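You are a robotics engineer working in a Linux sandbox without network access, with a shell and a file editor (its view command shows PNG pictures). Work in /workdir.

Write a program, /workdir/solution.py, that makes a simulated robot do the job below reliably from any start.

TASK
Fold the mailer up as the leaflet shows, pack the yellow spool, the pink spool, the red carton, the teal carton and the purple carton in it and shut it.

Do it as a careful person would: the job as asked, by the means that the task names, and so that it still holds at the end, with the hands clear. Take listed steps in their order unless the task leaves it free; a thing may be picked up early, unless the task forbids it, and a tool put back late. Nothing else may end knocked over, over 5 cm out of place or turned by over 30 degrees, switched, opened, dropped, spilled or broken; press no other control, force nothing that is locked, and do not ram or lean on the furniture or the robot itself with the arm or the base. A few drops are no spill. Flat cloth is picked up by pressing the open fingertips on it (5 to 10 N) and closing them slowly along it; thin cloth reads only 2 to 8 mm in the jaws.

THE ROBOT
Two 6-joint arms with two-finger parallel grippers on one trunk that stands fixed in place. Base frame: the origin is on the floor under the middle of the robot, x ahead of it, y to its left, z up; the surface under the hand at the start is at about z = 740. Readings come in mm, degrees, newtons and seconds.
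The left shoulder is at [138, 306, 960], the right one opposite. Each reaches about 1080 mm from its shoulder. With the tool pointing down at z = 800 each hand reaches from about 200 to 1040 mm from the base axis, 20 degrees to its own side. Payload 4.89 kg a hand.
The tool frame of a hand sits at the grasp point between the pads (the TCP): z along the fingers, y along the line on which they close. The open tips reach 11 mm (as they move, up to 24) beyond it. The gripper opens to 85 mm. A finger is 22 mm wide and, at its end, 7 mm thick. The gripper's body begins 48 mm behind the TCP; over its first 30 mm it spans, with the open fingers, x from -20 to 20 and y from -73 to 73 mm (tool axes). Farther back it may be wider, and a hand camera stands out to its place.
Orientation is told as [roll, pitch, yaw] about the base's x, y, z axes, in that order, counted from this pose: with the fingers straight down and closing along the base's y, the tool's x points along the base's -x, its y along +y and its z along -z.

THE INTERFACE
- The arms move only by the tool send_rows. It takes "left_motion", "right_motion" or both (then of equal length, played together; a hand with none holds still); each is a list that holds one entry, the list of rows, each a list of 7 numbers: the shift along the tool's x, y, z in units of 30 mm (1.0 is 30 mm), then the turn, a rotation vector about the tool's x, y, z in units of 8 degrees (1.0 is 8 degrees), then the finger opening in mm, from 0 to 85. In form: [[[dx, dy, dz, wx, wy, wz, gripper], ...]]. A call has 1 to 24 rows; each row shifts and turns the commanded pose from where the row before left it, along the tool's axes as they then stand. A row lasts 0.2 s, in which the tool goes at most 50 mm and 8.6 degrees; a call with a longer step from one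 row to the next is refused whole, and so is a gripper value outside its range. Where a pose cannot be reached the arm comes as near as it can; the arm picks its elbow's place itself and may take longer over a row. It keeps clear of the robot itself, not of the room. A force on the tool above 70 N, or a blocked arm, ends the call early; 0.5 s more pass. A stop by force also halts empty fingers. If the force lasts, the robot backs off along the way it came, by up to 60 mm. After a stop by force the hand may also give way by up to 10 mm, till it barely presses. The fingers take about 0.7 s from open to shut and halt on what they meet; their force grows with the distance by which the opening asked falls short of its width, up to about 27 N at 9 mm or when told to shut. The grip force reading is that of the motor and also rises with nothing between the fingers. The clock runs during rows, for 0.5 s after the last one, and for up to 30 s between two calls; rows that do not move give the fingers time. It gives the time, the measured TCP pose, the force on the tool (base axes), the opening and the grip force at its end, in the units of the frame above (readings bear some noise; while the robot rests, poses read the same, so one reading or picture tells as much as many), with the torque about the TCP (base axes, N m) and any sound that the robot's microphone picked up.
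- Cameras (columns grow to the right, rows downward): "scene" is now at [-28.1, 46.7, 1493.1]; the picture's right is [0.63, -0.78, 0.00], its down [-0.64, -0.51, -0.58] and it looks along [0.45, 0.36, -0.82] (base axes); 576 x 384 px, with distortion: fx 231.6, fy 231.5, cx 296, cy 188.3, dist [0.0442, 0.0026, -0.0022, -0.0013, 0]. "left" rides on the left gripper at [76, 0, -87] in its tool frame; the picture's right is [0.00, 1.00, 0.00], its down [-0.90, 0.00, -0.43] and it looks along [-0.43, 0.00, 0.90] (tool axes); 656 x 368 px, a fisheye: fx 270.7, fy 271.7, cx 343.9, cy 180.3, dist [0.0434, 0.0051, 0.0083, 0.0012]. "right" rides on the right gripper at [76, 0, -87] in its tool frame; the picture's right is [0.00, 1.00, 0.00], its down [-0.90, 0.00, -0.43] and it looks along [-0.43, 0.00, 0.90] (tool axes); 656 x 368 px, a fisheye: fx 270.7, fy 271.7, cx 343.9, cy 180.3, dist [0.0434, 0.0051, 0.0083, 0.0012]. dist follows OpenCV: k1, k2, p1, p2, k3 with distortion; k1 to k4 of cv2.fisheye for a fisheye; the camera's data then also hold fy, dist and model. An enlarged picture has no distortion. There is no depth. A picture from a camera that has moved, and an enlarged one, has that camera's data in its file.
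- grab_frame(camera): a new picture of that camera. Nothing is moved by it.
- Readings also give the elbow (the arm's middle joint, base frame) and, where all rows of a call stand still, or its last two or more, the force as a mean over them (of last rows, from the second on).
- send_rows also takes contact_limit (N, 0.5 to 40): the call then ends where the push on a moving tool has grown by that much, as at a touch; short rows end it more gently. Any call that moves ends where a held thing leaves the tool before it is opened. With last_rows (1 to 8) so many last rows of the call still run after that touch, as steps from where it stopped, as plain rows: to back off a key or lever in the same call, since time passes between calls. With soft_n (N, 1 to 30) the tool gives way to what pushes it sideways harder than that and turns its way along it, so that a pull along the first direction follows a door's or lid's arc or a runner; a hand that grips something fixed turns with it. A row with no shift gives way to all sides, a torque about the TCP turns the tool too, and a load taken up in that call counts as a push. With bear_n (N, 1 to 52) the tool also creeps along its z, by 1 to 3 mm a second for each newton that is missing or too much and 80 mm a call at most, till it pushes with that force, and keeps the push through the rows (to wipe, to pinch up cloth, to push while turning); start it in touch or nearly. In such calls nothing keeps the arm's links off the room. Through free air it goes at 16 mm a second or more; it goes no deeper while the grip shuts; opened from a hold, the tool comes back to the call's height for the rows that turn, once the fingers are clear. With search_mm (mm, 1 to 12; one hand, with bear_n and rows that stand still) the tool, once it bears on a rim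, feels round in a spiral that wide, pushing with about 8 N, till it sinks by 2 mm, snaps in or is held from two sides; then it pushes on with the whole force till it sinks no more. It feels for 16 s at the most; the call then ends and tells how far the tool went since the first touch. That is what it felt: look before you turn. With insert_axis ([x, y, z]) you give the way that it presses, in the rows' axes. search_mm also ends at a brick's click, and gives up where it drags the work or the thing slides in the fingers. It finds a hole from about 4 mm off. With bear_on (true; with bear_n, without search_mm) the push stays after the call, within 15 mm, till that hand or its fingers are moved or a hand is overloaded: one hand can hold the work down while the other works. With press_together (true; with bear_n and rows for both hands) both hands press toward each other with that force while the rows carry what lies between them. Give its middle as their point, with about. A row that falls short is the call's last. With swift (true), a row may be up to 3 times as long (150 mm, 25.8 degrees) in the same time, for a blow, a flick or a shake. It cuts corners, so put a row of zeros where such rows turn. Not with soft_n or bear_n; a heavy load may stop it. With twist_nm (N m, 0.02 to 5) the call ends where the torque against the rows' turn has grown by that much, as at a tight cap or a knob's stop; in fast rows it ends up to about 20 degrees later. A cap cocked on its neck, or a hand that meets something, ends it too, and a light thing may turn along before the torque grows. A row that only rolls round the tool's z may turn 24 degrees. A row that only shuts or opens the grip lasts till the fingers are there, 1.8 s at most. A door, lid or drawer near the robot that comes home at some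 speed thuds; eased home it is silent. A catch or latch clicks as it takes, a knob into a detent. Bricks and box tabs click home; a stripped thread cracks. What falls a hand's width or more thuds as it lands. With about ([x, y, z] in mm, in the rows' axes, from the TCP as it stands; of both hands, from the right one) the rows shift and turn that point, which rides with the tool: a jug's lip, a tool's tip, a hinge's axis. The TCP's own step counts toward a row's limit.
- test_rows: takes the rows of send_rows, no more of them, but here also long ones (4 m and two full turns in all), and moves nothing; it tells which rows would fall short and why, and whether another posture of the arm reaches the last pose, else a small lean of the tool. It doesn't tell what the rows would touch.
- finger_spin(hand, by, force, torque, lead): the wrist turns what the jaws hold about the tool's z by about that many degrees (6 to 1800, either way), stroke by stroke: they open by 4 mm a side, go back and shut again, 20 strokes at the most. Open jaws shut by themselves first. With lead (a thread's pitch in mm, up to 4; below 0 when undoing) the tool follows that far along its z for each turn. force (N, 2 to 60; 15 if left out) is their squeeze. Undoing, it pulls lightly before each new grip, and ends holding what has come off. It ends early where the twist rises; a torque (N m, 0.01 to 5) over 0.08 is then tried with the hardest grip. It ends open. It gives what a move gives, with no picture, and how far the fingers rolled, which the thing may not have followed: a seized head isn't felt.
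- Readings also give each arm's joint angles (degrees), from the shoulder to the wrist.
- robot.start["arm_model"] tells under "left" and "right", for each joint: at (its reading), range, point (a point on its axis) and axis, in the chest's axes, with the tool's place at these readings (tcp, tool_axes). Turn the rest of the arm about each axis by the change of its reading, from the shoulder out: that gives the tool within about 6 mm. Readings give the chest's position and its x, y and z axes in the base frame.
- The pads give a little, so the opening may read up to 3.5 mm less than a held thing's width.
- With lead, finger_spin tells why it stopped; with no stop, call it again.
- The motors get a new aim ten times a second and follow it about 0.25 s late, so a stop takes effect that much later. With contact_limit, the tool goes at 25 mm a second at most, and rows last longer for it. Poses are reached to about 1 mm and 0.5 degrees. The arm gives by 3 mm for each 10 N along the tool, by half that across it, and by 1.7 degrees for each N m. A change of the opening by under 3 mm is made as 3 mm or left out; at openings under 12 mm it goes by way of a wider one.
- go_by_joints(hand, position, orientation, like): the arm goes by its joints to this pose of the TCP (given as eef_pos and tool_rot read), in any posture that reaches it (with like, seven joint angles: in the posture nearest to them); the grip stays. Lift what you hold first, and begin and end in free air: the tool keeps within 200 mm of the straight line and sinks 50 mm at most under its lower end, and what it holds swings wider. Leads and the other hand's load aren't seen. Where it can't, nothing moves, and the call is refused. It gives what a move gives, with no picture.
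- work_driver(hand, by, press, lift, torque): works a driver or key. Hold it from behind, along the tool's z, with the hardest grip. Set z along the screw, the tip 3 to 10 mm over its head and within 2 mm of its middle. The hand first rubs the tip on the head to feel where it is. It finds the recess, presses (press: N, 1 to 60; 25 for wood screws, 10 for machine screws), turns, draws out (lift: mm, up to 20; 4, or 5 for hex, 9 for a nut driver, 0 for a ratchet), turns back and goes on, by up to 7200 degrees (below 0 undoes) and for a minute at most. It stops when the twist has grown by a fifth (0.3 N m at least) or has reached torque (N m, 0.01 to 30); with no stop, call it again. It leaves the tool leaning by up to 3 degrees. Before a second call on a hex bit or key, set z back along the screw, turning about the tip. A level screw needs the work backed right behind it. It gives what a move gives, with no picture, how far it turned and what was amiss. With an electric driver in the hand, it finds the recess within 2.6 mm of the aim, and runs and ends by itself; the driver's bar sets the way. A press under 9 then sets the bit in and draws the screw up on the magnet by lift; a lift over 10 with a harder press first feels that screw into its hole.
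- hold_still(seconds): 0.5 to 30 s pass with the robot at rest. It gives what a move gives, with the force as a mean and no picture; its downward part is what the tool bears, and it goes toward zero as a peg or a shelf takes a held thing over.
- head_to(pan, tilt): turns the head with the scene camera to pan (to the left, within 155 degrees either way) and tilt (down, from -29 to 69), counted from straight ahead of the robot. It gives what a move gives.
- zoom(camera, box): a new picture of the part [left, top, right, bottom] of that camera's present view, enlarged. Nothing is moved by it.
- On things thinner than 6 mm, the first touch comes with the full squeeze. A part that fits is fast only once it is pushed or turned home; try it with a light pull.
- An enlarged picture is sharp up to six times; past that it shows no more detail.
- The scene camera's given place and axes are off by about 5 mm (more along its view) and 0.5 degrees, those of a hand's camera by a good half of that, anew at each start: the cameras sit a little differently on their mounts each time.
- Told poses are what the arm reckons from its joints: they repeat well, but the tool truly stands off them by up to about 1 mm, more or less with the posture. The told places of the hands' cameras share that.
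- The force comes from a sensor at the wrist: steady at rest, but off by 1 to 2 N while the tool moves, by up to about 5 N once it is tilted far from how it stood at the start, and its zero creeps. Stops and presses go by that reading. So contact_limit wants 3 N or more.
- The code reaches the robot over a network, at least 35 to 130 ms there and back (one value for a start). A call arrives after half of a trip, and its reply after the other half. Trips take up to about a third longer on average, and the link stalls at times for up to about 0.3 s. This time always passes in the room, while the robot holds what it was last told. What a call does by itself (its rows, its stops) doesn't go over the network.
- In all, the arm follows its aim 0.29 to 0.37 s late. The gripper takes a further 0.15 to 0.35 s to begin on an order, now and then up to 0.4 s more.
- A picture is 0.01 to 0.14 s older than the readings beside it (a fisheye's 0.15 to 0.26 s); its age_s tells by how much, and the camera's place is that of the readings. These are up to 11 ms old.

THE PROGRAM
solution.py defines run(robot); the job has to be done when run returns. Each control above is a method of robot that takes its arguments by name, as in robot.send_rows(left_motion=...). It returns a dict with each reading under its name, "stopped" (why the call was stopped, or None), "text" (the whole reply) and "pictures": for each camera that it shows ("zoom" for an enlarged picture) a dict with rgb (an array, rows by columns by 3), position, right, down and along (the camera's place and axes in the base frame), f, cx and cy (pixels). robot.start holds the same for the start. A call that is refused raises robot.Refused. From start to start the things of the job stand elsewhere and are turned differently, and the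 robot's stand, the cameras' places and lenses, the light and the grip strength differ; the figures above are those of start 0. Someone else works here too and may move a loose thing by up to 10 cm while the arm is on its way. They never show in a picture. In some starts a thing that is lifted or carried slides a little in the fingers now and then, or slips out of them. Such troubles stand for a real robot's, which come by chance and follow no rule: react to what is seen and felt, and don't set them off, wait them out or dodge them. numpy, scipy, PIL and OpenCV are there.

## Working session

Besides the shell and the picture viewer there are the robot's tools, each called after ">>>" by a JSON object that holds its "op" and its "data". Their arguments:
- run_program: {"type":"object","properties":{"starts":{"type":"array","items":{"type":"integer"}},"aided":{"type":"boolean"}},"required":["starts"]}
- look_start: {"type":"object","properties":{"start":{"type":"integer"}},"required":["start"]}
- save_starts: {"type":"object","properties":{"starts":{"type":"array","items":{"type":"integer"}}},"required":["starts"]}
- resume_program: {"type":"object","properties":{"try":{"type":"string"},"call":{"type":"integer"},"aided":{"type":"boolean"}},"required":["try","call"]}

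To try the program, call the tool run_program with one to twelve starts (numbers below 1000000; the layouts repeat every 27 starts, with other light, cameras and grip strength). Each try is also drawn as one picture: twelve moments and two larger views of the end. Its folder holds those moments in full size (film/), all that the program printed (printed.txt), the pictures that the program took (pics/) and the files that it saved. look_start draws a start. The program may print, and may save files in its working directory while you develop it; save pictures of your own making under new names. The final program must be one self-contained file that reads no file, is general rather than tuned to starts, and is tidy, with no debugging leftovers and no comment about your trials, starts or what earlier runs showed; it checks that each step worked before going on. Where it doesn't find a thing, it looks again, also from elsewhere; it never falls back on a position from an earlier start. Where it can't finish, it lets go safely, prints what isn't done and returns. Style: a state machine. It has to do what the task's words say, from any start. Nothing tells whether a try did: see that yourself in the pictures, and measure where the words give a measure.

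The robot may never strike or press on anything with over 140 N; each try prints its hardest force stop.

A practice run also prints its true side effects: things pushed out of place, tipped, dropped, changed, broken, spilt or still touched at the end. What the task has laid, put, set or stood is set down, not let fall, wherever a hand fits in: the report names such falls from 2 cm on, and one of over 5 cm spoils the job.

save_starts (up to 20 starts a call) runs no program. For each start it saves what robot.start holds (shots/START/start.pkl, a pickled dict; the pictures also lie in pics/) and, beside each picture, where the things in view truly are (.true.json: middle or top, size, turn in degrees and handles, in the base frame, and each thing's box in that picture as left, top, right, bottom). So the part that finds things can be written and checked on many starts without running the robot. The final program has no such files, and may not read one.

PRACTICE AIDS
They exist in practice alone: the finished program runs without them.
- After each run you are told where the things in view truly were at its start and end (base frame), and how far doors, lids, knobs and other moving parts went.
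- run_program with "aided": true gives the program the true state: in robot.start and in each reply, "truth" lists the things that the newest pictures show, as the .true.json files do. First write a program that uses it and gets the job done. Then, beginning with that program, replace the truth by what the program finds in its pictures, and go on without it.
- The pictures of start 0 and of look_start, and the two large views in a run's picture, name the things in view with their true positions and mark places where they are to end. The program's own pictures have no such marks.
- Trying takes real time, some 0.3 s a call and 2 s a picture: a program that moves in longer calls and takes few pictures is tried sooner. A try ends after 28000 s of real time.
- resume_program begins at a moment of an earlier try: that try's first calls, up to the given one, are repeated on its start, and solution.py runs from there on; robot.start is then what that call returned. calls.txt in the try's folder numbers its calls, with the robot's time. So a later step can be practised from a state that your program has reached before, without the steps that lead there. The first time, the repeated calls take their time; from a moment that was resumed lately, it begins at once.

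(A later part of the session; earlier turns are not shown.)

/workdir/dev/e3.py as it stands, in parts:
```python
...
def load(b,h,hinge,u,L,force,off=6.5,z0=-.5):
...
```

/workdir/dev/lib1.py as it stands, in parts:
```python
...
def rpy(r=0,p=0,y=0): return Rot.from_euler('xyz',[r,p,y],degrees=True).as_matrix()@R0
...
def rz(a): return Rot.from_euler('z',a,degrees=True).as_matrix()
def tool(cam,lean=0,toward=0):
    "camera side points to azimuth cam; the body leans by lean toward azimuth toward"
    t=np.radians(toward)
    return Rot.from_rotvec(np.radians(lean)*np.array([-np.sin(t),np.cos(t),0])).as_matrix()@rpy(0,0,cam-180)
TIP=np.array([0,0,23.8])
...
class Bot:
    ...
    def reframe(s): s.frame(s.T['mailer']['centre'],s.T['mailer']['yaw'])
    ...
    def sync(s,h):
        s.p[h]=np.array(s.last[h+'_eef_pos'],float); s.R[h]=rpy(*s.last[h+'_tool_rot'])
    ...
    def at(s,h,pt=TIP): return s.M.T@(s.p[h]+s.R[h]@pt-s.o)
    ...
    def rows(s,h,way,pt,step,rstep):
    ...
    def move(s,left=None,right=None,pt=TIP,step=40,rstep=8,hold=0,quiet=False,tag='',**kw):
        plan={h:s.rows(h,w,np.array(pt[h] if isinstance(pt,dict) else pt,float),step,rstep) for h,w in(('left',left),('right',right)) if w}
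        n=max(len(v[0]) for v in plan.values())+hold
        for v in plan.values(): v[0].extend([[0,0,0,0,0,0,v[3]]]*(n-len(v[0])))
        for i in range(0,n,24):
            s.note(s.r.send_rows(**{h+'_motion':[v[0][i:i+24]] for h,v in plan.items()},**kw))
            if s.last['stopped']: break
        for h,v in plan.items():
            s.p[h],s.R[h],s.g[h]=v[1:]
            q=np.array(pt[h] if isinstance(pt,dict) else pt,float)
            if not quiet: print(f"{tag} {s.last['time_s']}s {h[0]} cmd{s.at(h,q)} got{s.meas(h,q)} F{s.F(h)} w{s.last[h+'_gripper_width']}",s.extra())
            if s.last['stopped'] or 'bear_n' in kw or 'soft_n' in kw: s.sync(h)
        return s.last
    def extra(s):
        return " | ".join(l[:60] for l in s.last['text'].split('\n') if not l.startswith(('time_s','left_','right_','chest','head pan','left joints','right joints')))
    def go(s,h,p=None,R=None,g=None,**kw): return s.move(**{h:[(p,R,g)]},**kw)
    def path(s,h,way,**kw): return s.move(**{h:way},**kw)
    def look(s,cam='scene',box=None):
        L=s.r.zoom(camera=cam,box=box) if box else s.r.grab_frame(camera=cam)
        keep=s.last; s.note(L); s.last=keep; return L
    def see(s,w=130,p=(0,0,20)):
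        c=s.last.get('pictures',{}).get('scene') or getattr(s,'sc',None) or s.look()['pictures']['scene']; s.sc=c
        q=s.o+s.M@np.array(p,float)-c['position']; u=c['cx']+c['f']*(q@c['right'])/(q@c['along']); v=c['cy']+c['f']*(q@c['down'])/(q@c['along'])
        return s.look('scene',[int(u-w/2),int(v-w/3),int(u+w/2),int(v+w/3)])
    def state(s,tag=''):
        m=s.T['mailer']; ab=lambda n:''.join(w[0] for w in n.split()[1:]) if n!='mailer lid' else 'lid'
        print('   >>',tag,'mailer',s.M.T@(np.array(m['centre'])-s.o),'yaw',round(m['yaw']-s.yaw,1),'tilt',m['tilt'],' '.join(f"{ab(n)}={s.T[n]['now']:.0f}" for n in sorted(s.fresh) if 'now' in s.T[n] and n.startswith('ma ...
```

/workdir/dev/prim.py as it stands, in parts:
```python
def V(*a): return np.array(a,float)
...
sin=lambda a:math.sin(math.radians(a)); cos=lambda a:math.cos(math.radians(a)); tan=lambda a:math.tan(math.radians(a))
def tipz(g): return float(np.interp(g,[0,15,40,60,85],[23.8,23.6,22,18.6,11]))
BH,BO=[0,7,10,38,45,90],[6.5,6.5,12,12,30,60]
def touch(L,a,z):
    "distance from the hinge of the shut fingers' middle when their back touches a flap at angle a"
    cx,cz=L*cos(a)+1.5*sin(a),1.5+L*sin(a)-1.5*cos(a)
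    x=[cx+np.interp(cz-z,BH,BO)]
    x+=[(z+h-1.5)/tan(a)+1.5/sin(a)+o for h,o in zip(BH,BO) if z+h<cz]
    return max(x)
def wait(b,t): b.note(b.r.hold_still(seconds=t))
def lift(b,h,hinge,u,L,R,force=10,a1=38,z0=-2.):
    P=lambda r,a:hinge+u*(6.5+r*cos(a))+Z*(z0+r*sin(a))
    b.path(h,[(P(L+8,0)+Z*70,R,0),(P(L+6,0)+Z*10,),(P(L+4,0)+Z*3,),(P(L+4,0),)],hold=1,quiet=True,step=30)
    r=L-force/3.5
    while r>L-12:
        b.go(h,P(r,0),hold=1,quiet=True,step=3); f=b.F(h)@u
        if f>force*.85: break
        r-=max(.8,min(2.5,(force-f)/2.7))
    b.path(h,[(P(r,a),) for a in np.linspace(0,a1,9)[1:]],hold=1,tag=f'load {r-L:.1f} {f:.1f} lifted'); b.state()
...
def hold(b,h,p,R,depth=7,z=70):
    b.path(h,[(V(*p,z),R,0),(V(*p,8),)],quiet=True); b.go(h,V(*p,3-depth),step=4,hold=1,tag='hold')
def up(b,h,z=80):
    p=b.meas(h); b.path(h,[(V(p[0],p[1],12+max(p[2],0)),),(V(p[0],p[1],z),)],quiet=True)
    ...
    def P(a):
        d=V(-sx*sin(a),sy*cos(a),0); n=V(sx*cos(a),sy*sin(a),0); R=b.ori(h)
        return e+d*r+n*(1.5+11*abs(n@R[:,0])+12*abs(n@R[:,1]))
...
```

View /workdir/runs/016_start14/film.png

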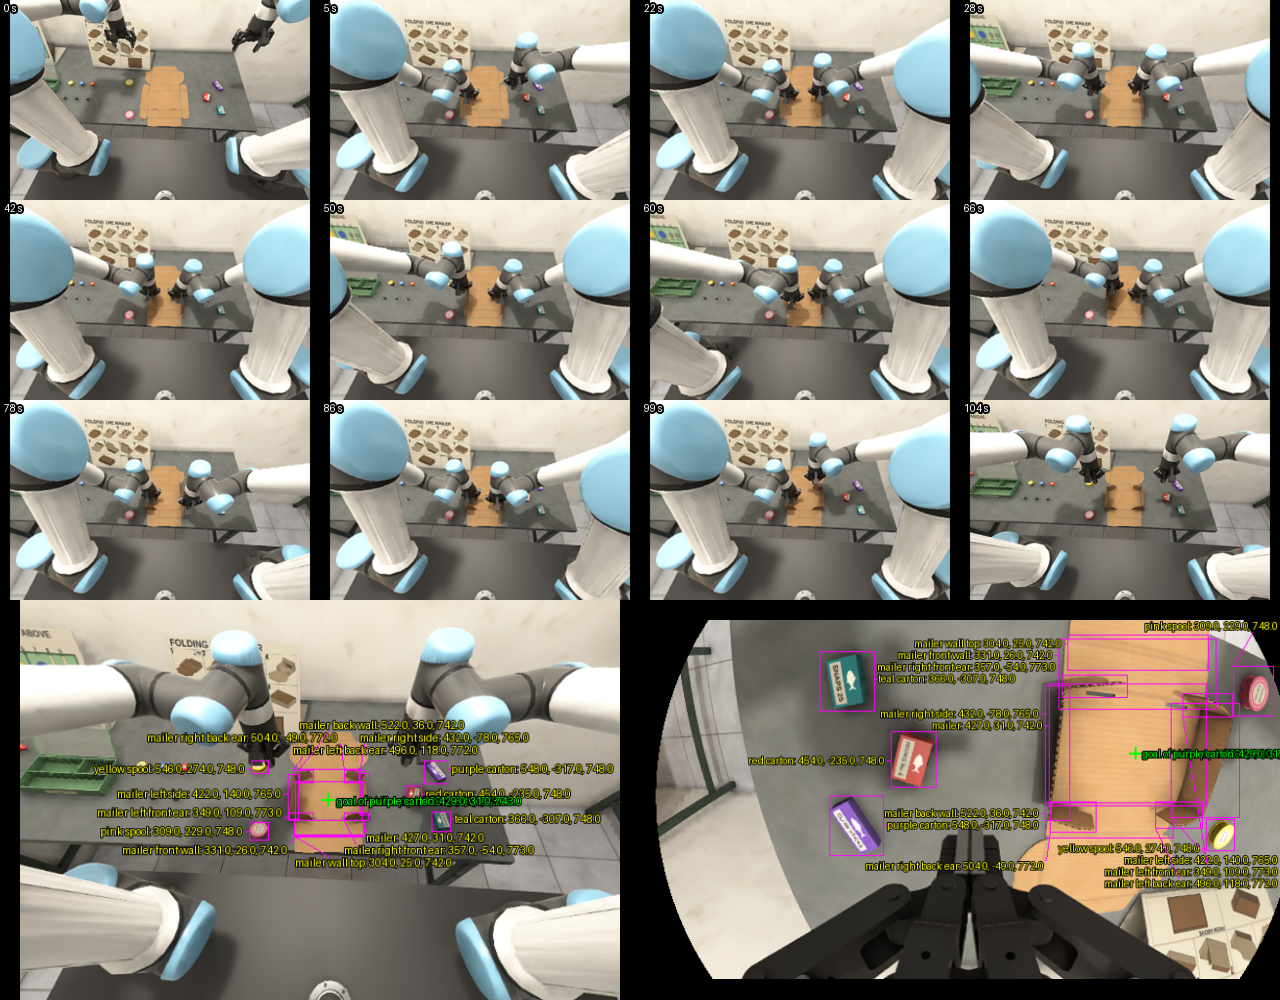

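```bash
cd /workdir; python - <<'E'
import re
s=open('dev/prim.py').read()
s=s.replace("def tipz(g): return float(np.interp(g,[0,15,40,60,85],[23.8,23.6,22,18.6,11]))","def tipz(g): return -33.1+math.sqrt(57.2**2-(g/2-5.5)**2)")
s=s.replace("def lift(b,h,hinge,u,L,R,force=10,a1=38,z0=-2.):\n    P=lambda r,a:hinge+u*(6.5+r*cos(a))+Z*(z0+r*sin(a))\n    b.path(h,[(P(L+8,0)+Z*70,R,0)","def lift(b,h,hinge,u,L,R,force=10,a1=38,z0=-2.,g=0):\n    P=lambda r,a:hinge+u*(6.5+g/2+r*cos(a))+Z*(z0+r*sin(a)+tipz(g)-23.8)\n    b.path(h,[(P(L+8,0)+Z*70,R,g)")
open('dev/prim.py','w').write(s)
E
cat > dev/e8.py <<'E'
def front(b,h,R,g=44):
    hg,u,L=V(0,-71.5,0),V(0,-1,0),100.5
    lift(b,h,hg,u,L,R,force=7,a1=36,g=g)
    off=u*g/2+Z*(tipz(g)-23.8)
    def C(a,dx=0):
        z=max(1,L*sin(a)-16); return hg+u*(touch(L,a,z)+dx)+Z*z+off
    p=b.at(h)
    b.path(h,[(p+u*9,),(hg+u*(L+16)+Z*25+off,),(hg+u*(L+16)+Z*3+off,)],step=15,hold=1,tag='back'); b.state()
    b.path(h,[(C(a,-.7),) for a in np.linspace(12,92,11)],step=15,hold=1,tag='up'); b.state(); b.see()
    def D(c,r):
        y=-71.5+r*sin(c)-1.5*cos(c); z=49.5+r*cos(c)+1.5*sin(c)
        return V(0,y-(6.5 if c<=90 else 0),z)+off
    for cs in((20,40,60),(75,90),(105,120)):
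        b.path(h,[(D(c,35+c/40),) for c in cs],step=8,hold=1,tag=f'roll{cs}'); b.state()
    b.see()
    b.path(h,[(V(0,-64,22),None,32),(V(0,-66,14),None,22)],step=4,hold=2,tag='down'); b.state(); b.see()
    b.go(h,V(0,-68,14),None,14,hold=4,tag='near'); b.state()
    b.go(h,V(0,-68,14),None,5,hold=6,tag='pinch'); b.state(); b.see()
    b.go(h,None,None,30,hold=4,tag='open'); b.state()
    b.go(h,V(0,-68,120),hold=1); b.state()
def run(robot):
    b=Bot(robot,(427,31),-87); b.look(); b.reframe(); b.state()
    Rh=tool(90,22,115)
    b.move(left=[((0,15,100),Rh,0)],right=[((0,-200,150),tool(0),44)])
    hold(b,'left',(0,15),Rh)
    front(b,'right',tool(0)); up(b,'left',150); b.see(); b.state()
E
dev/mk dev/prim.py dev/e8.py
```

```text
04:08:15
```

>>> {"op": "resume_program", "data": {"try": "016_start14", "call": 46, "aided": true}}

```text
start 14: the program ran to its end; ended at 149 s after 29 calls; force stops 0; side effects: none; picture: runs/017_start14/film.png
truly, at the start (base frame, mm): mailer middle [426.0, 31.0, 741.0], turned -87.0 degrees; yellow spool middle [546.0, 274.0, 748.0], turned 2.0 degrees; mailer inside top [428.0, 31.0, 743.0], turned -87.0 degrees; pink spool middle [309.0, 229.0, 748.0], turned -6.0 degrees; red carton middle [454.0, -235.0, 748.0], turned -16.0 degrees; teal carton middle [366.0, -307.0, 748.0], turned 8.0 degrees; purple carton middle [548.0, -317.0, 748.0], turned 27.0 degrees; leaflet middle [776.0, 353.0, 873.0], turned -92.0 degrees; mailer left lid wing middle [609.0, 155.0, 741.0], turned to 0.0 degrees (shut 90.0, open 0.0); mailer left back ear middle [515.0, 161.0, 741.0], turned to 0.0 degrees (shut 90.0, open 0.0); mailer left side middle [420.0, 156.0, 741.0], turned to 0.0 degrees (shut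 90.0, open 0.0); mailer lid middle [612.0, 40.0, 741.0], turned to -0.0 degrees (shut 90.0, open 0.0); mailer back wall middle [522.0, 35.0, 741.0], turned to -0.0 degrees (shut 90.0, open 0.0); mailer lid flap middle [698.0, 44.0, 741.0], turned to 0.0 degrees (shut 90.0, open 0.0); red bead pot middle [515.0, 510.0, 753.0], turned -90.0 degrees; mailer left front ear middle [322.0, 151.0, 741.0], turned to -0.0 degrees (shut 90.0, open 0.0)
truly, at the end (base frame, mm): mailer middle [433.0, 31.0, 742.0], turned -87.0 degrees; yellow spool middle [546.0, 274.0, 748.0], turned 2.0 degrees; mailer inside top [434.0, 32.0, 743.0], turned -87.0 degrees; pink spool middle [309.0, 229.0, 748.0], turned -6.0 degrees; red carton middle [454.0, -235.0, 748.0], turned -16.0 degrees; teal carton middle [366.0, -307.0, 748.0], turned 8.0 degrees; purple carton middle [548.0, -317.0, 748.0], turned 27.0 degrees; mailer right front ear middle [362.0, -53.0, 773.0], turned to 78.0 degrees (shut 90.0, open 0.0); mailer left front ear middle [354.0, 109.0, 773.0], turned to 77.9 degrees (shut 90.0, open 0.0); mailer front wall middle [337.0, 27.0, 742.0], turned to -0.0 degrees (shut 90.0, open 0.0); mailer wall top middle [310.0, 25.0, 742.0], turned to -0.0 degrees (shut 90.0, open 0.0); mailer left back ear middle [501.0, 118.0, 772.0], turned to 79.8 degrees (shut 90.0, open 0.0); mailer inner wall middle [283.0, 24.0, 742.0], turned to -0.0 degrees (shut 90.0, open 0.0); mailer left side middle [427.0, 140.0, 765.0], turned to 72.6 degrees (shut 90.0, open 0.0); mailer right side middle [438.0, -77.0, 765.0], turned to 72.7 degrees (shut 90.0, open 0.0); mailer back wall middle [528.0, 36.0, 742.0], turned to 0.0 degrees (shut 90.0, open 0.0)
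truly, parts that move: mailer left lid wing turns from 90 (shut) to 0 (open) degrees: 0 at the start, 0 to 0 on the way, 0 at the end; mailer left back ear turns from 90 (shut) to 0 (open) degrees: 0 at the start, -3.9 to 138.9 on the way, 79.8 at the end; mailer left side turns from 90 (shut) to 0 (open) degrees: 0 at the start, 0 to 136.4 on the way, 72.6 at the end; mailer lid turns from 90 (shut) to 0 (open) degrees: -0 at the start, -0 to -0 on the way, -0 at the end; mailer back wall turns from 90 (shut) to 0 (open) degrees: -0 at the start, -0 to -0 on the way, 0 at the end; mailer lid flap turns from 90 (shut) to 0 (open) degrees: 0 at the start, 0 to 0 on the way, 0 at the end; mailer left front ear turns from 90 (shut) to 0 (open) degrees: -0 at the start, -4 to 137.2 on the way, 77.9 at the end; mailer right side turns from 90 (shut) to 0 (open) degrees: 0 at the start, 0 to 136.2 on the way, 72.7 at the end
eft hand out of reach, approached as far as the arm can: ro
 108.4s r cmd[   0. -200.  150.] got[   0.8 -200.7  150.4] F[ 0.   0.  -0.3] w44.4 left hand out of reach, approached as far as the arm can: ro
hold 112.0s l cmd[ 0. 15. -4.] got[-13.3  15.2   9.1] F[ 0.5 -0.1  0.5] w0.0 
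load -12.2 3.4 lifted 125.0s r cmd[   0.  -171.5   47.8] got[   0.2 -172.6   48.3] F[-0.2  0.1  0.1] w44.4 
   >>  mailer [0.3 6.  2. ] yaw 0.0 tilt 0 bw=0 fw=-0 iw=-0 lbe=80 lfe=78 ls=73 rbe=79 rs=73 wt=-0
back 127.0s r cmd[   0.  -210.     0.9] got[   0.7 -211.2   10.8] F[0.  0.1 0.3] w44.4 right hand out of reach, approached as far as the arm can: r
   >>  mailer [0.3 6.  2. ] yaw 0.0 tilt 0 bw=0 fw=-0 iw=-0 lbe=80 lfe=78 ls=73 rbe=79 rs=73 wt=-0
up 130.1s r cmd[   0.  -103.1   82.3] got[   0.2 -103.8   91.8] F[-0.  -0.5 -0.2] w44.4 
   >>  mailer [0.3 6.  2. ] yaw 0.0 tilt 0 bw=0 fw=-0 iw=-0 lbe=80 lfe=78 ls=73 rbe=79 rfe=78 wt=-0
roll(20, 40, 60) 132.5s r cmd[ -0.  -69.1  66.9] got[ -0.4 -70.   77.1] F[0.  0.  0.2] w44.4 
   >>  mailer [0.3 6.  2. ] yaw 0.0 tilt 0 bw=0 fw=-0 iw=-0 lbe=80 lfe=78 ls=73 rbe=79 rfe=78 wt=-0
roll(75, 90) 134.2s r cmd[ -0.  -62.8  48.9] got[  0.2 -63.5  58.6] F[-0.4  0.2  0.3] w44.4 
   >>  mailer [0.3 6.  2. ] yaw 0.0 tilt 0 bw=0 fw=-0 iw=-0 lbe=80 lfe=78 ls=73 rbe=79 rfe=78 wt=-0
roll(105, 120) 135.9s r cmd[ -0.  -59.8  29.7] got[  0.4 -60.5  39.8] F[-0.2  0.4  0.1] w44.4 
   >>  mailer [0.3 6.  2. ] yaw 0.0 tilt 0 bw=0 fw=-0 iw=-0 lbe=80 lfe=78 ls=73 rbe=79 rfe=78 wt=-0
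down 138.3s r cmd[ -0. -66.  14.] got[  0.3 -66.8  23.7] F[0.1 0.1 0. ] w22.3 
   >>  mailer [0.3 6.  2. ] yaw 0.0 tilt 0 bw=0 fw=-0 iw=-0 lbe=80 lfe=78 ls=73 rbe=79 rfe=78 wt=-0
near 140.2s r cmd[ -0. -68.  14.] got[  0.2 -68.7  23.7] F[0.2 0.3 0.4] w14.5 
   >>  mailer [0.3 6.  2. ] yaw 0.0 tilt 0 bw=0 fw=-0 iw=-0 lbe=80 lfe=78 ls=73 rbe=79 rfe=78 wt=-0
pinch 142.7s r cmd[ -0. -68.  14.] got[  0.2 -68.7  23.7] F[0.2 0.3 0. ] w4.9 
   >>  mailer [0.3 6.  2. ] yaw 0.0 tilt 0 bw=0 fw=-0 iw=-0 lbe=80 lfe=78 ls=73 rbe=79 rfe=78 wt=-0
open 144.9s r cmd[ -0. -68.  14.] got[  0.2 -68.7  23.7] F[0.3 0.1 0.3] w29.6 
   >>  mailer [0.3 6.  2. ] yaw 0.0 tilt 0 bw=0 fw=-0 iw=-0 lbe=80 lfe=78 ls=73 rbe=79 rfe=78 wt=-0
 146.5s r cmd[ -0. -68. 120.] got[  0.7 -69.1 130.1] F[-0.1  0.2 -0.3] w29.6 
   >>  mailer [0.3 6.  2. ] yaw 0.0 tilt 0 bw=0 fw=-0 lbe=80 lfe=78 ls=73 rbe=79 rfe=78 rs=73 wt=-0
   >>  mailer [0.3 6.  2. ] yaw 0.0 tilt 0 bw=0 fw=-0 iw=-0 lbe=80 lfe=78 ls=73 rfe=78 rs=73 wt=-0
```

```bash
cd /workdir; dev/pr; cat runs/017_start14/calls.txt | tail -30; python - <<'E'
import pickle
s=pickle.load(open('shots/14/start.pkl','rb'))
import json
print(json.dumps(s['arm_model'],default=lambda x:x.tolist())[:3500])
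print(s.keys())
E
```

```text
04:11:39
46 103.5 s zoom
47 103.6 s grab_frame
48 108.4 s send_rows
49 110.5 s send_rows
50 112.0 s send_rows
51 114.7 s send_rows
52 116.0 s send_rows
53 117.1 s send_rows
54 118.2 s send_rows
55 119.4 s send_rows
56 120.5 s send_rows
57 121.7 s send_rows
58 125.0 s send_rows
59 127.0 s send_rows
60 130.1 s send_rows
61 130.2 s grab_frame
62 130.3 s zoom
63 132.5 s send_rows
64 134.2 s send_rows
65 135.9 s send_rows
66 136.0 s zoom
67 138.3 s send_rows
68 138.5 s zoom
69 140.2 s send_rows
70 142.7 s send_rows
71 142.8 s zoom
72 144.9 s send_rows
73 146.5 s send_rows
74 149.0 s send_rows
75 149.2 s zoom
{"left": {"at": [3.01, 10.6, 0.0, 99.27, 109.9, 89.97, 3.05], "range": [[-170.0, 170.0], [-95.0, 112.0], [0.0, 0.0], [2.0, 164.0], [-66.0, 273.0], [-170.0, 170.0], [-175.0, 175.0]], "point": [[60.0, 420.0, 0.0], [52.8, 282.2, 0.0], [52.8, 282.2, 0.0], [137.7, 408.9, 417.7], [505.9, 389.5, 284.5], [499.2, 262.7, 284.5], [599.1, 257.4, 184.6]], "axis": [[0.0, 0.0, -1.0], [0.0526, 0.9986, 0.0], [0.0, 0.0, 0.0], [0.0526, 0.9986, 0.0], [-0.0526, -0.9986, 0.0], [0.9986, -0.0526, 0.0006], [-0.0005, 0.0006, 1.0]], "slides": [false, false, false, false, false, false, false], "tcp": [599.2, 257.3, 42.5], "tool_axes": [[-1.0, -0.0006, -0.0005], [-0.0006, 1.0, -0.0006], [0.0005, -0.0006, -1.0]]}, "right": {"at": [-6.88, -2.33, 0.0, 106.32, 104.0, 89.98, -6.86], "range": [[-170.0, 170.0], [-95.0, 112.0], [0.0, 0.0], [2.0, 164.0], [-66.0, 273.0], [-170.0, 170.0], [-175.0, 175.0]], "point": [[60.0, -420.0, 0.0], [76.5, -283.0, 0.0], [76.5, -283.0, 0.0], [43.7, -411.0, 424.6], [421.4, -456.6, 329.9], [436.6, -330.5, 329.9], [535.9, -342.4, 229.9]], "axis": [[0.0, 0.0, 1.0], [0.1199, 0.9928, 0.0], [0.0, 0.0, 0.0], [0.1199, 0.9928, 0.0], [-0.1199, -0.9928, 0.0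], [-0.9928, 0.1199, -0.0002], [0.0002, 0.0003, -1.0]], "slides": [false, false, false, false, false, false, false], "tcp": [535.9, -342.4, 87.9], "tool_axes": [[-1.0, 0.0005, -0.0002], [0.0005, 1.0, 0.0003], [0.0002, 0.0003, -1.0]]}}
dict_keys(['stopped', 'text', 'time_s', 'left_eef_pos', 'left_tool_rot', 'left_ft_force', 'left_wrist_torque', 'left_gripper_width', 'left_gripper_force', 'left_joint angles', 'left_elbow', 'right_eef_pos', 'right_tool_rot', 'right_ft_force', 'right_wrist_torque', 'right_gripper_width', 'right_gripper_force', 'right_joint angles', 'right_elbow', 'chest position', 'chest axes', 'head pan, tilt', 'pictures', 'arm_model'])
```

View /workdir/runs/017_start14/film.png

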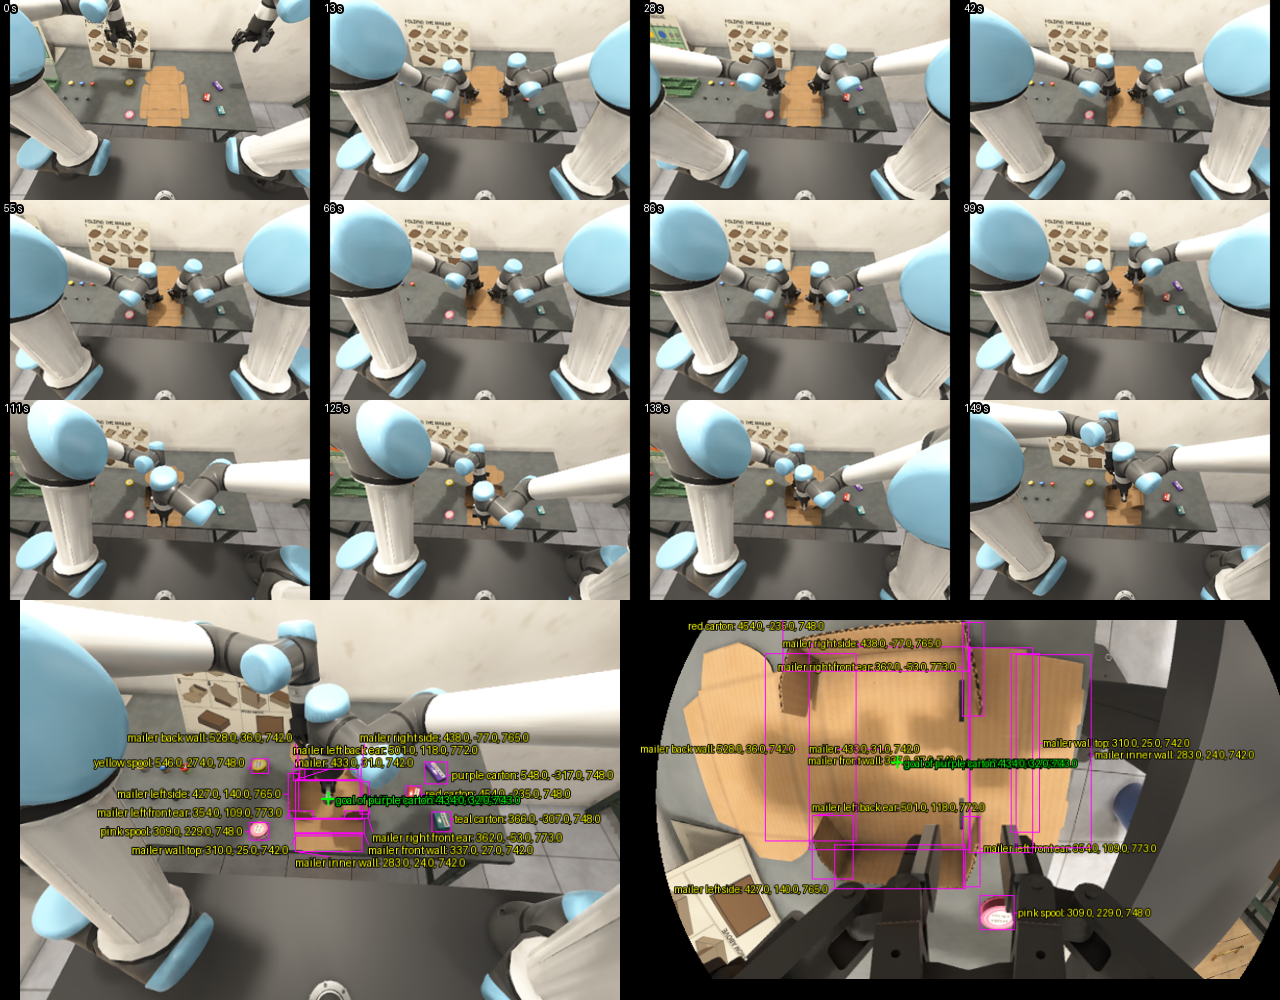

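```bash
cd /workdir
cat > dev/kin.py <<'E'
LIM=np.array([[-170,170],[-95,112],[2,164],[-66,273],[-170,170],[-175,175]],float)
def ik(h,p,R):
    "joint angles (6) and key points for TCP poses p (...,3), R (...,3,3)"
    m=np.array([1,1 if h=='left' else -1,1.]); p=np.asarray(p,float)*m; x=R[...,0]*m; z=R[...,2]*m
    B=np.array([60,420,960.]); W=p-242*z; d=W-B; r=np.hypot(d[...,0],d[...,1])
    q1=-np.arctan2(d[...,1],d[...,0])-np.arcsin(np.clip(134/r,-1,1)); o=np.zeros_like(q1); up=np.array([0,0,1.])
    f=np.stack([np.cos(q1),-np.sin(q1),o],-1); n=np.stack([np.sin(q1),np.cos(q1),o],-1)
    dot=lambda a,b:(a*b).sum(-1)
    q5=np.arccos(-dot(z,n)); a=np.cross(z,n); a/=np.linalg.norm(a,axis=-1,keepdims=True)
    P=W-100*a; u,v=dot(P-B,f),P[...,2]-B[2]; c=(u*u+v*v-425**2-392**2)/(2*425*392)
    q3=np.arccos(np.clip(c,-1,1)); q2=np.arctan2(u,v)-np.arctan2(392*np.sin(q3),425+392*np.cos(q3))
    q4=q2+q3+np.pi/2-np.arctan2(dot(a,f),a[...,2]); q6=np.arctan2(dot(np.cross(-a,x),-z),dot(-a,x))
    E=B+425*(f*np.sin(q2)[...,None]+up*np.cos(q2)[...,None])
    pts=dict(S=B-138*n,E1=E-138*n,E2=E-7*n,W1=P+127*n,W2=P,W3=W,T=p)
    return np.degrees(np.stack([q1,q2,q3,q4,q5,q6],-1)),{k:v*m for k,v in pts.items()}
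E
cat dev/lib1.py dev/kin.py > /tmp/t.py; cat >> /tmp/t.py <<'E'
for k in (0,3,14,15):
    s=pickle.load(open(f'shots/{k}/start.pkl','rb'))
    for h in H:
        q,pts=ik(h,s[h+'_eef_pos'],rpy(*s[h+'_tool_rot'])); print(q,s[h+'_joint angles'],pts['E2'],s[h+'_elbow'],s['chest position'])
E
python /tmp/t.py
cat > dev/e9.py <<'E'
def trows(b,h,way):
    p,R=b.p[h],b.R[h]; rows=[]
    for q,R1 in way:
        q=np.array(q,float); rows.append([float(x) for x in(*(R.T@(q-p)/30),*(np.degrees(Rot.from_matrix(R.T@R1).as_rotvec())/8),0)]); p,R=q,R1
    return [rows]
def test(b,tag,**w):
    L=b.r.test_rows(**{h+'_motion':trows(b,h,v) for h,v in w.items()}); print(tag,':',L['text'][:700]); return L
def run(robot):
    b=Bot(robot)
    L=test(b,'ok',right=[((500,-200,800),rpy())]); print(L.keys())
    for yaw in(0,90):
        test(b,f'x from 300 by -10 yaw{yaw}',right=[((x,0,765),rpy(0,0,yaw)) for x in range(300,100,-10)])
    test(b,'y -200',right=[((x,-200,765),rpy(0,0,90)) for x in range(300,100,-10)])
    test(b,'hands',left=[((500,y,800),rpy()) for y in range(150,0,-10)],right=[((500,-y,800),rpy()) for y in range(150,0,-10)])
E
dev/mk dev/prim.py dev/e9.py
```

```text
[-34.1 -25.2 125.8 100.7  90.  -34.1] [-34.2, -25.2, 0.0, 125.8, 100.6, 89.9, -34.2] [ -85.7  312.9 1344.7] [-86.0, 313.0, 1345.0] [0.1, -0.0, 959.9]
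[ 34.8  16.9  91.  107.9  90.   34.8] [34.9, 16.9, 0.0, 91.0, 107.9, 90.0, 34.8] [ 157.5 -343.6 1366.6] [158.1, -344.0, 1367.1] [0.1, -0.0, 959.9]
[ 5.3 10.8 88.5 99.1 90.   5.3] [5.3, 10.7, 0.0, 88.5, 99.2, 90.0, 5.3] [ 138.4  405.7 1377.5] [138.0, 406.0, 1378.0] [0.0, -0.1, 959.9]
[  1.6  17.4  91.9 109.3  90.    1.7] [1.5, 17.4, 0.0, 91.9, 109.3, 90.0, 1.6] [ 187.  -409.5 1365.5] [187.1, -410.1, 1366.2] [0.0, -0.1, 959.9]
[  3.   10.6  99.2 109.9  90.    3. ] [3.0, 10.6, 0.0, 99.3, 109.9, 90.0, 3.0] [ 138.   408.9 1377.7] [138.0, 408.9, 1378.1] [0.3, -0.0, 959.9]
[ -6.9  -2.3 106.3 104.   90.   -6.9] [-6.9, -2.3, 0.0, 106.3, 104.0, 90.0, -6.9] [  44.  -411.  1384.7] [43.9, -411.0, 1384.9] [0.3, -0.0, 959.9]
[ -7.4  16.8  84.7 101.5  90.   -7.4] [-7.4, 16.9, 0.0, 84.7, 101.5, 90.0, -7.4] [ 183.1  429.  1366.8] [183.0, 429.1, 1366.9] [-0.0, 0.1, 960.1]
[  6.8  -1.3 106.1 104.9  89.9   6.8] [6.8, -1.3, 0.0, 106.1, 104.9, 89.9, 6.7] [  49.5 -414.2 1384.9] [50.0, -414.1, 1384.9] [-0.0, 0.1, 960.1]
04:12:22
```

>>> {"op": "run_program", "data": {"starts": [14], "aided": true}}

```text
start 14: the program ran to its end; ended at 1 s after 5 calls; force stops 0; side effects: none; picture: runs/018_start14/film.png
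truly, at the start (base frame, mm): mailer middle [426.0, 31.0, 741.0], turned -87.0 degrees; yellow spool middle [546.0, 274.0, 748.0], turned 2.0 degrees; mailer inside top [428.0, 31.0, 743.0], turned -87.0 degrees; pink spool middle [309.0, 229.0, 748.0], turned -6.0 degrees; red carton middle [454.0, -235.0, 748.0], turned -16.0 degrees; teal carton middle [366.0, -307.0, 748.0], turned 8.0 degrees; purple carton middle [548.0, -317.0, 748.0], turned 27.0 degrees; leaflet middle [776.0, 353.0, 873.0], turned -92.0 degrees; mailer left lid wing middle [609.0, 155.0, 741.0], turned to 0.0 degrees (shut 90.0, open 0.0); mailer left back ear middle [515.0, 161.0, 741.0], turned to 0.0 degrees (shut 90.0, open 0.0); mailer left side middle [420.0, 156.0, 741.0], turned to 0.0 degrees (shut 90.0, open 0.0); mailer lid middle [612.0, 40.0, 741.0], turned to -0.0 degrees (shut 90.0, open 0.0); mailer back wall middle [522.0, 35.0, 741.0], turned to -0.0 degrees (shut 90.0, open 0.0); mailer lid flap middle [698.0, 44.0, 741.0], turned to 0.0 degrees (shut 90.0, open 0.0); red bead pot middle [515.0, 510.0, 753.0], turned -90.0 degrees; mailer left front ear middle [322.0, 151.0, 741.0], turned to -0.0 degrees (shut 90.0, open 0.0)
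truly, at the end (base frame, mm): mailer middle [426.0, 31.0, 741.0], turned -87.0 degrees; yellow spool middle [546.0, 274.0, 748.0], turned 2.0 degrees; mailer inside top [428.0, 31.0, 743.0], turned -87.0 degrees; pink spool middle [309.0, 229.0, 748.0], turned -6.0 degrees; red carton middle [454.0, -235.0, 748.0], turned -16.0 degrees; teal carton middle [366.0, -307.0, 748.0], turned 8.0 degrees; purple carton middle [548.0, -317.0, 748.0], turned 27.0 degrees; leaflet middle [776.0, 353.0, 873.0], turned -92.0 degrees; mailer left lid wing middle [609.0, 155.0, 741.0], turned to 0.0 degrees (shut 90.0, open 0.0); mailer left back ear middle [515.0, 161.0, 741.0], turned to 0.0 degrees (shut 90.0, open 0.0); mailer left side middle [420.0, 156.0, 741.0], turned to 0.0 degrees (shut 90.0, open 0.0); mailer lid middle [612.0, 40.0, 741.0], turned to -0.0 degrees (shut 90.0, open 0.0); mailer back wall middle [522.0, 35.0, 741.0], turned to -0.0 degrees (shut 90.0, open 0.0); mailer lid flap middle [698.0, 44.0, 741.0], turned to 0.0 degrees (shut 90.0, open 0.0); red bead pot middle [515.0, 510.0, 753.0], turned -90.0 degrees; mailer left front ear middle [322.0, 151.0, 741.0], turned to -0.0 degrees (shut 90.0, open 0.0)
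truly, parts that move: mailer left lid wing turns from 90 (shut) to 0 (open) degrees: 0 at the start, 0 to 0 on the way, 0 at the end; mailer left back ear turns from 90 (shut) to 0 (open) degrees: 0 at the start, 0 to 0 on the way, 0 at the end; mailer left side turns from 90 (shut) to 0 (open) degrees: 0 at the start, 0 to 0 on the way, 0 at the end; mailer lid turns from 90 (shut) to 0 (open) degrees: -0 at the start, -0 to -0 on the way, -0 at the end; mailer back wall turns from 90 (shut) to 0 (open) degrees: -0 at the start, -0 to -0 on the way, -0 at the end; mailer lid flap turns from 90 (shut) to 0 (open) degrees: 0 at the start, 0 to 0 on the way, 0 at the end; mailer left front ear turns from 90 (shut) to 0 (open) degrees: -0 at the start, -0 to -0 on the way, -0 at the end
ok : every row is in reach
dict_keys(['stopped', 'text', 'every row is in reach', 'truth', 'pictures'])
x from 300 by -10 yaw0 : right hand would fall short: row 14, 15, 16, 17, 18, 19, 20 (row 14: the arm would meet the robot's body; short by 9.0 mm and 0.0 degrees; no clear posture reaches the last pose from here)
x from 300 by -10 yaw90 : right hand would fall short: row 8, 9, 10, 11, 12, 13, 14, 15, 16, 17, 18, 19, 20 (row 8: the arm would meet the robot's body; short by 5.0 mm and 0.0 degrees; no clear posture reaches the last pose from here)
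y -200 : right hand would fall short: row 8, 9, 10, 11, 12, 13, 14, 15, 16, 17, 18, 19, 20 (row 8: the arm would meet the robot's body; short by 5.0 mm and 0.0 degrees; no clear posture reaches the last pose from here)
hands : every row is in reach
```

```bash
cd /workdir
cat > dev/lay.py <<'E'
import json,glob,numpy as np
def layout(k):
    T={}
    for f in glob.glob(f'/workdir/shots/{k}/pics/*.true.json'):
        for t in json.load(open(f))['things']: T[t['name']]=t
    return T
if __name__=='__main__':
  for k in range(27):
    T=layout(k); m=T['mailer']; o=np.array(m['centre'][:2]); a=np.radians(m['yaw']); M=np.array([[np.cos(a),-np.sin(a)],[np.sin(a),np.cos(a)]])
    W=lambda x,y:(o+M@[x,y]).round().astype(int); Bf=lambda p:(M.T@(np.array(p[:2])-o)).round().astype(int)
    l=T.get('leaflet')
    print(k,o.astype(int),int(m['yaw']),'front',W(0,-172),'flap',W(0,293),'leaf',l and (Bf(l['centre']),int(l['yaw']-m['yaw'])),*[Bf(T[n]['centre']) if n in T else None for n in('yellow spool','pink spool','red carton','teal carton','purple carton')])
E
python dev/lay.py
```

```text
0 [454 372] -82 front [284 348] flap [744 413] leaf None [-230   33] [-331   17] [ 139 -181] [227 126] [287   0]
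1 [646 -77] -149 front [557  70] flap [ 797 -328] leaf None [-249  -49] [-199 -136] [267 -49] [213  33] [321 126]
2 [673  45] -137 front [556 171] flap [ 873 -169] leaf None [-247  -61] [-302   86] [ 381 -140] [239 -68] [197 164]
3 [724   4] -153 front [646 157] flap [ 857 -257] leaf None [-196 -178] [-326  -83] [224 253] [238 -52] [201 105]
4 [756   4] -139 front [643 134] flap [ 948 -217] leaf None [-238 -110] [-200    8] [ 227 -110] [298  27] [238 170]
5 [427 375] -94 front [255 387] flap [719 355] leaf None [-316  -20] [-258 -151] [246 -48] [261  44] [193 278]
6 [627  62] -165 front [582 228] flap [ 703 -221] leaf None [-238 -252] [-253  -67] [251 217] [ 34 343] [238  54]
7 [592   5] -106 front [427  52] flap [874 -76] leaf (array([-414,  164]), 20) [-264   26] [-328  -67] [260 -67] [304  92] [245 211]
8 [399 426] -93 front [227 435] flap [692 411] leaf (array([-406,  281]), 0) [-255  -96] [-220    3] [304  46] [339 171] [167 268]
9 [722 -98] -112 front [563 -34] flap [ 994 -208] leaf None [-220  -76] [-368  -80] [ 204 -246] [ 304 -193] [  79 -236]
10 [621  28] -140 front [510 160] flap [ 809 -196] leaf None [-220  -40] [-185  165] [215  86] [227 -26] [190 310]
11 [720  13] -117 front [567  91] flap [ 981 -120] leaf None [-210   -2] [-211   86] [ 228 -258] [ 155 -224] [278 -95]
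12 [587 353] -54 front [448 252] flap [824 525] leaf None [-243   78] [-269  -71] [ 236 -182] [ 136 -291] [284   5]
13 [704  -7] -134 front [580 112] flap [ 915 -211] leaf None [-377   -1] [-288  -69] [ 196 -183] [233 -89] [337 -70]
14 [426  31] -87 front [254  22] flap [719  46] leaf (array([-303,  366]), -5) [-236  133] [-204 -106] [267  14] [334 -78] [354 104]
15 [675  67] 17 front [725 -97] flap [589 347] leaf None [205 130] [248  58] [-239  -33] [-132 -243] [-298  -58]
16 [688 102] -168 front [652 270] flap [ 749 -185] leaf None [-184 -190] [-222  -91] [235 373] [276  -2] [150 327]
17 [683 115] -144 front [582 254] flap [ 855 -122] leaf None [-290   -4] [-246 -166] [202 159] [268  39] [361 250]
18 [459 306] -86 front [287 294] flap [751 326] leaf None [-347  -60] [-313   66] [305  -9] [203 -44] [217 145]
19 [623 449] 107 front [787 499] flap [343 363] leaf None [334 209] [268 148] [-341   89] [-118  345] [-226   85]
20 [681 124] -132 front [553 239] flap [899 -72] leaf None [-236  -67] [-274  119] [261   5] [ 339 -142] [209 131]
21 [694 -53] -128 front [558  53] flap [ 925 -233] leaf None [-200  114] [-268  -53] [ 168 -186] [313 -36] [225 -21]
22 [635 385] 61 front [785 302] flap [379 527] leaf None [142 375] [205 166] [-225  176] [-276  -86] [-314   98]
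23 [776  58] -159 front [714 219] flap [ 881 -216] leaf None [-263 -107] [-125 -163] [300 159] [267  17] [215 144]
24 [759  49] -148 front [668 195] flap [ 914 -199] leaf None [-312  -92] [-231 -162] [256 -72] [185 296] [233  70]
25 [563 372] -108 front [399 425] flap [842 281] leaf None [-207 -167] [-208 -304] [ 255 -165] [256   5] [309  90]
26 [ 693 -156] 151 front [776  -6] flap [ 551 -412] leaf None [ -17 -375] [  81 -296] [ 258 -142] [211 139] [252  22]
```

```bash
cd /workdir; cat >> dev/kin.py <<'E'
def hand_balls(g):
    t,k=-33.1+math.sqrt(57.2**2-(g/2-5.5)**2),60+14*g/85
    b=[(0,s*y,z,r) for s in(1,-1) for y,z,r in((g/2+4,t-11,12),(g/2+7,t-32,15),(k*.4+g*.32,t-55,17),(k-19,t-84+g*.25,20),(20,-90,27))]
    return np.array(b+[(0,0,-65,24),(0,0,-118,42),(0,0,-155,42),(0,0,-195,42),(80,0,-102,30),(45,0,-120,22),(-38,0,-105,28)],float)
def balls(h,p,R,g):
    "joint angles and spheres (...,n,4) of an arm"
    q,k=ik(h,p,R); hb=hand_balls(g); c=[np.asarray(p)[...,None,:]+hb[:,:3]@np.swapaxes(R,-1,-2)]; r=[hb[:,3]]
    for a,b,ts,rad in(('T','W3',(1,1.12),44),('W3','W2',(.5,1,1.15),44),('W2','W1',(-.15,.5,1,1.12),44),('W1','E2',np.linspace(.12,1,7),50),('E1','S',np.linspace(0,.8,6),65)):
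        ts=np.array(ts)[:,None]; c.append(k[a][...,None,:]*(1-ts)+k[b][...,None,:]*ts); r.append(np.full(len(ts),rad))
    c=np.concatenate(c,-2); return q,np.concatenate([c,np.broadcast_to(np.concatenate(r)[:,None],c.shape[:-1]+(1,))],-1)
def gap(A,B):
    A,B=A.reshape(-1,4),B.reshape(-1,4)
    return (np.linalg.norm(A[:,None,:3]-B[None,:,:3],axis=-1)-A[:,None,3]-B[None,:,3]).min()
def margin(q): return np.minimum(q-LIM[:,0],LIM[:,1]-q).min()
E
python - <<'E'
s=open('/workdir/dev/lib1.py').read()
s=s.replace("if s.last['stopped'] or 'bear_n' in kw or 'soft_n' in kw: s.sync(h)","if s.last['stopped'] or 'bear_n' in kw or 'soft_n' in kw: s.sync(h)\n            if h+' hand out of reach' in s.last['text']: print('SHORT',[l for l in s.last['text'].split('\\n') if 'out of reach' in l]); s.sync(h)")
s=s.replace("return \" | \".join(l[:60]","return \" | \".join(l[:160]")
open('/workdir/dev/lib1.py','w').write(s)
E
cat dev/lib1.py dev/kin.py dev/prim.py > /tmp/t.py; cat >> /tmp/t.py <<'E'
M=rz(-87); o=V(427,31,740)
def B(h,p,R,g):
    R=M@R; return balls(h,o+M@V(*p)-R@TIP,R,g)
for cam in(60,90,110,120,135,180,-90):
  for lean,tw in((22,115),(30,100),(30,135)):
    q,A=B('left',(0,20,0),tool(cam,lean,tw),0)
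    print(cam,lean,tw,q,[round(gap(A,B('right',p,tool(0),g)[1])) for p,g in(((0,-80,85),44),((0,-58,50),44),((0,-62,14),30))])
E
python /tmp/t.py
```

```text
60 22 115 [ 22.4  32.5 109.  127.1  73.2 173.3] [30, 10, 11]
60 30 100 [ 22.4  37.   99.9 111.8  73.2 171.6] [50, 23, 27]
60 30 135 [ 17.4  32.1 114.2 132.8  63.  167.1] [50, 14, 9]
90 22 115 [  22.4   32.5  109.   127.1   73.2 -156.7] [21, -4, 14]
90 30 100 [  22.4   37.    99.9  111.8   73.2 -158.4] [40, 14, 30]
90 30 135 [  17.4   32.1  114.2  132.8   63.  -162.9] [38, 14, 27]
110 22 115 [  22.4   32.5  109.   127.1   73.2 -136.7] [20, -6, 14]
110 30 100 [  22.4   37.    99.9  111.8   73.2 -138.4] [42, 15, 31]
110 30 135 [  17.4   32.1  114.2  132.8   63.  -142.9] [32, 8, 24]
120 22 115 [  22.4   32.5  109.   127.1   73.2 -126.7] [22, -4, 14]
120 30 100 [  22.4   37.    99.9  111.8   73.2 -128.4] [45, 17, 33]
120 30 135 [  17.4   32.1  114.2  132.8   63.  -132.9] [32, 7, 24]
135 22 115 [  22.4   32.5  109.   127.1   73.2 -111.7] [28, 2, 14]
135 30 100 [  22.4   37.    99.9  111.8   73.2 -113.4] [51, 24, 24]
135 30 135 [  17.4   32.1  114.2  132.8   63.  -117.9] [35, 9, 26]
180 22 115 [ 22.4  32.5 109.  127.1  73.2 -66.7] [30, -3, -10]
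180 30 100 [ 22.4  37.   99.9 111.8  73.2 -68.4] [45, 9, 3]
180 30 135 [ 17.4  32.1 114.2 132.8  63.  -72.9] [42, 11, 3]
-90 22 115 [ 22.4  32.5 109.  127.1  73.2  23.3] [-16, -21, -17]
-90 30 100 [ 22.4  37.   99.9 111.8  73.2  21.6] [-3, -16, 2]
-90 30 135 [ 17.4  32.1 114.2 132.8  63.   17.1] [9, 1, -5]
```

```bash
cd /workdir; cat > dev/e8.py <<'E'
def front(b,h,R,g=44):
    hg,u,L=V(0,-71.5,0),V(0,-1,0),100.5
    lift(b,h,hg,u,L,R,force=7,a1=36)
    off=u*g/2+Z*(tipz(g)-23.8)
    def C(a,dx=0):
        z=max(1,L*sin(a)-16); return hg+u*(touch(L,a,z)+dx)+Z*z
    p=b.at(h)
    b.path(h,[(p+u*9,),(hg+u*(L+14)+Z*25,),(hg+u*(L+14)+Z*3,)],step=15,hold=1,tag='back'); b.state()
    b.path(h,[(C(a,-.7),) for a in np.linspace(12,92,11)],step=15,hold=1,tag='up'); b.state(); b.see()
    def D(c,r):
        y=-71.5+r*sin(c)-1.5*cos(c); z=49.5+r*cos(c)+1.5*sin(c)
        return V(0,y-(6.5 if c<=90 else 0),z)+off
    b.go(h,D(35,36),None,g,hold=4,tag='opened'); b.state()
    for cs in((45,60),(75,90),(105,120)):
        b.path(h,[(D(c,35+c/40),) for c in cs],step=8,hold=1,tag=f'roll{cs}'); b.state()
    b.see()
    b.path(h,[(V(0,-64,22),None,32),(V(0,-66,14),None,22)],step=4,hold=2,tag='down'); b.state(); b.see()
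    b.go(h,V(0,-68,14),None,14,hold=4,tag='near'); b.state()
    b.go(h,V(0,-68,14),None,5,hold=6,tag='pinch'); b.state(); b.see()
    b.go(h,None,None,30,hold=4,tag='open'); b.state()
    b.go(h,V(0,-68,120),hold=1); b.state()
def run(robot):
    b=Bot(robot,(427,31),-87); b.look(); b.reframe(); b.state()
    Rh=tool(120,28,100)
    b.move(left=[((0,20,150),tool(190),0),((0,20,100),Rh,0)],right=[((0,-180,150),tool(0),0)],quiet=True)
    hold(b,'left',(0,20),Rh)
    front(b,'right',tool(0)); up(b,'left',150); b.see(); b.state()
E
dev/mk dev/prim.py dev/e8.py
```

```text
04:14:04
```

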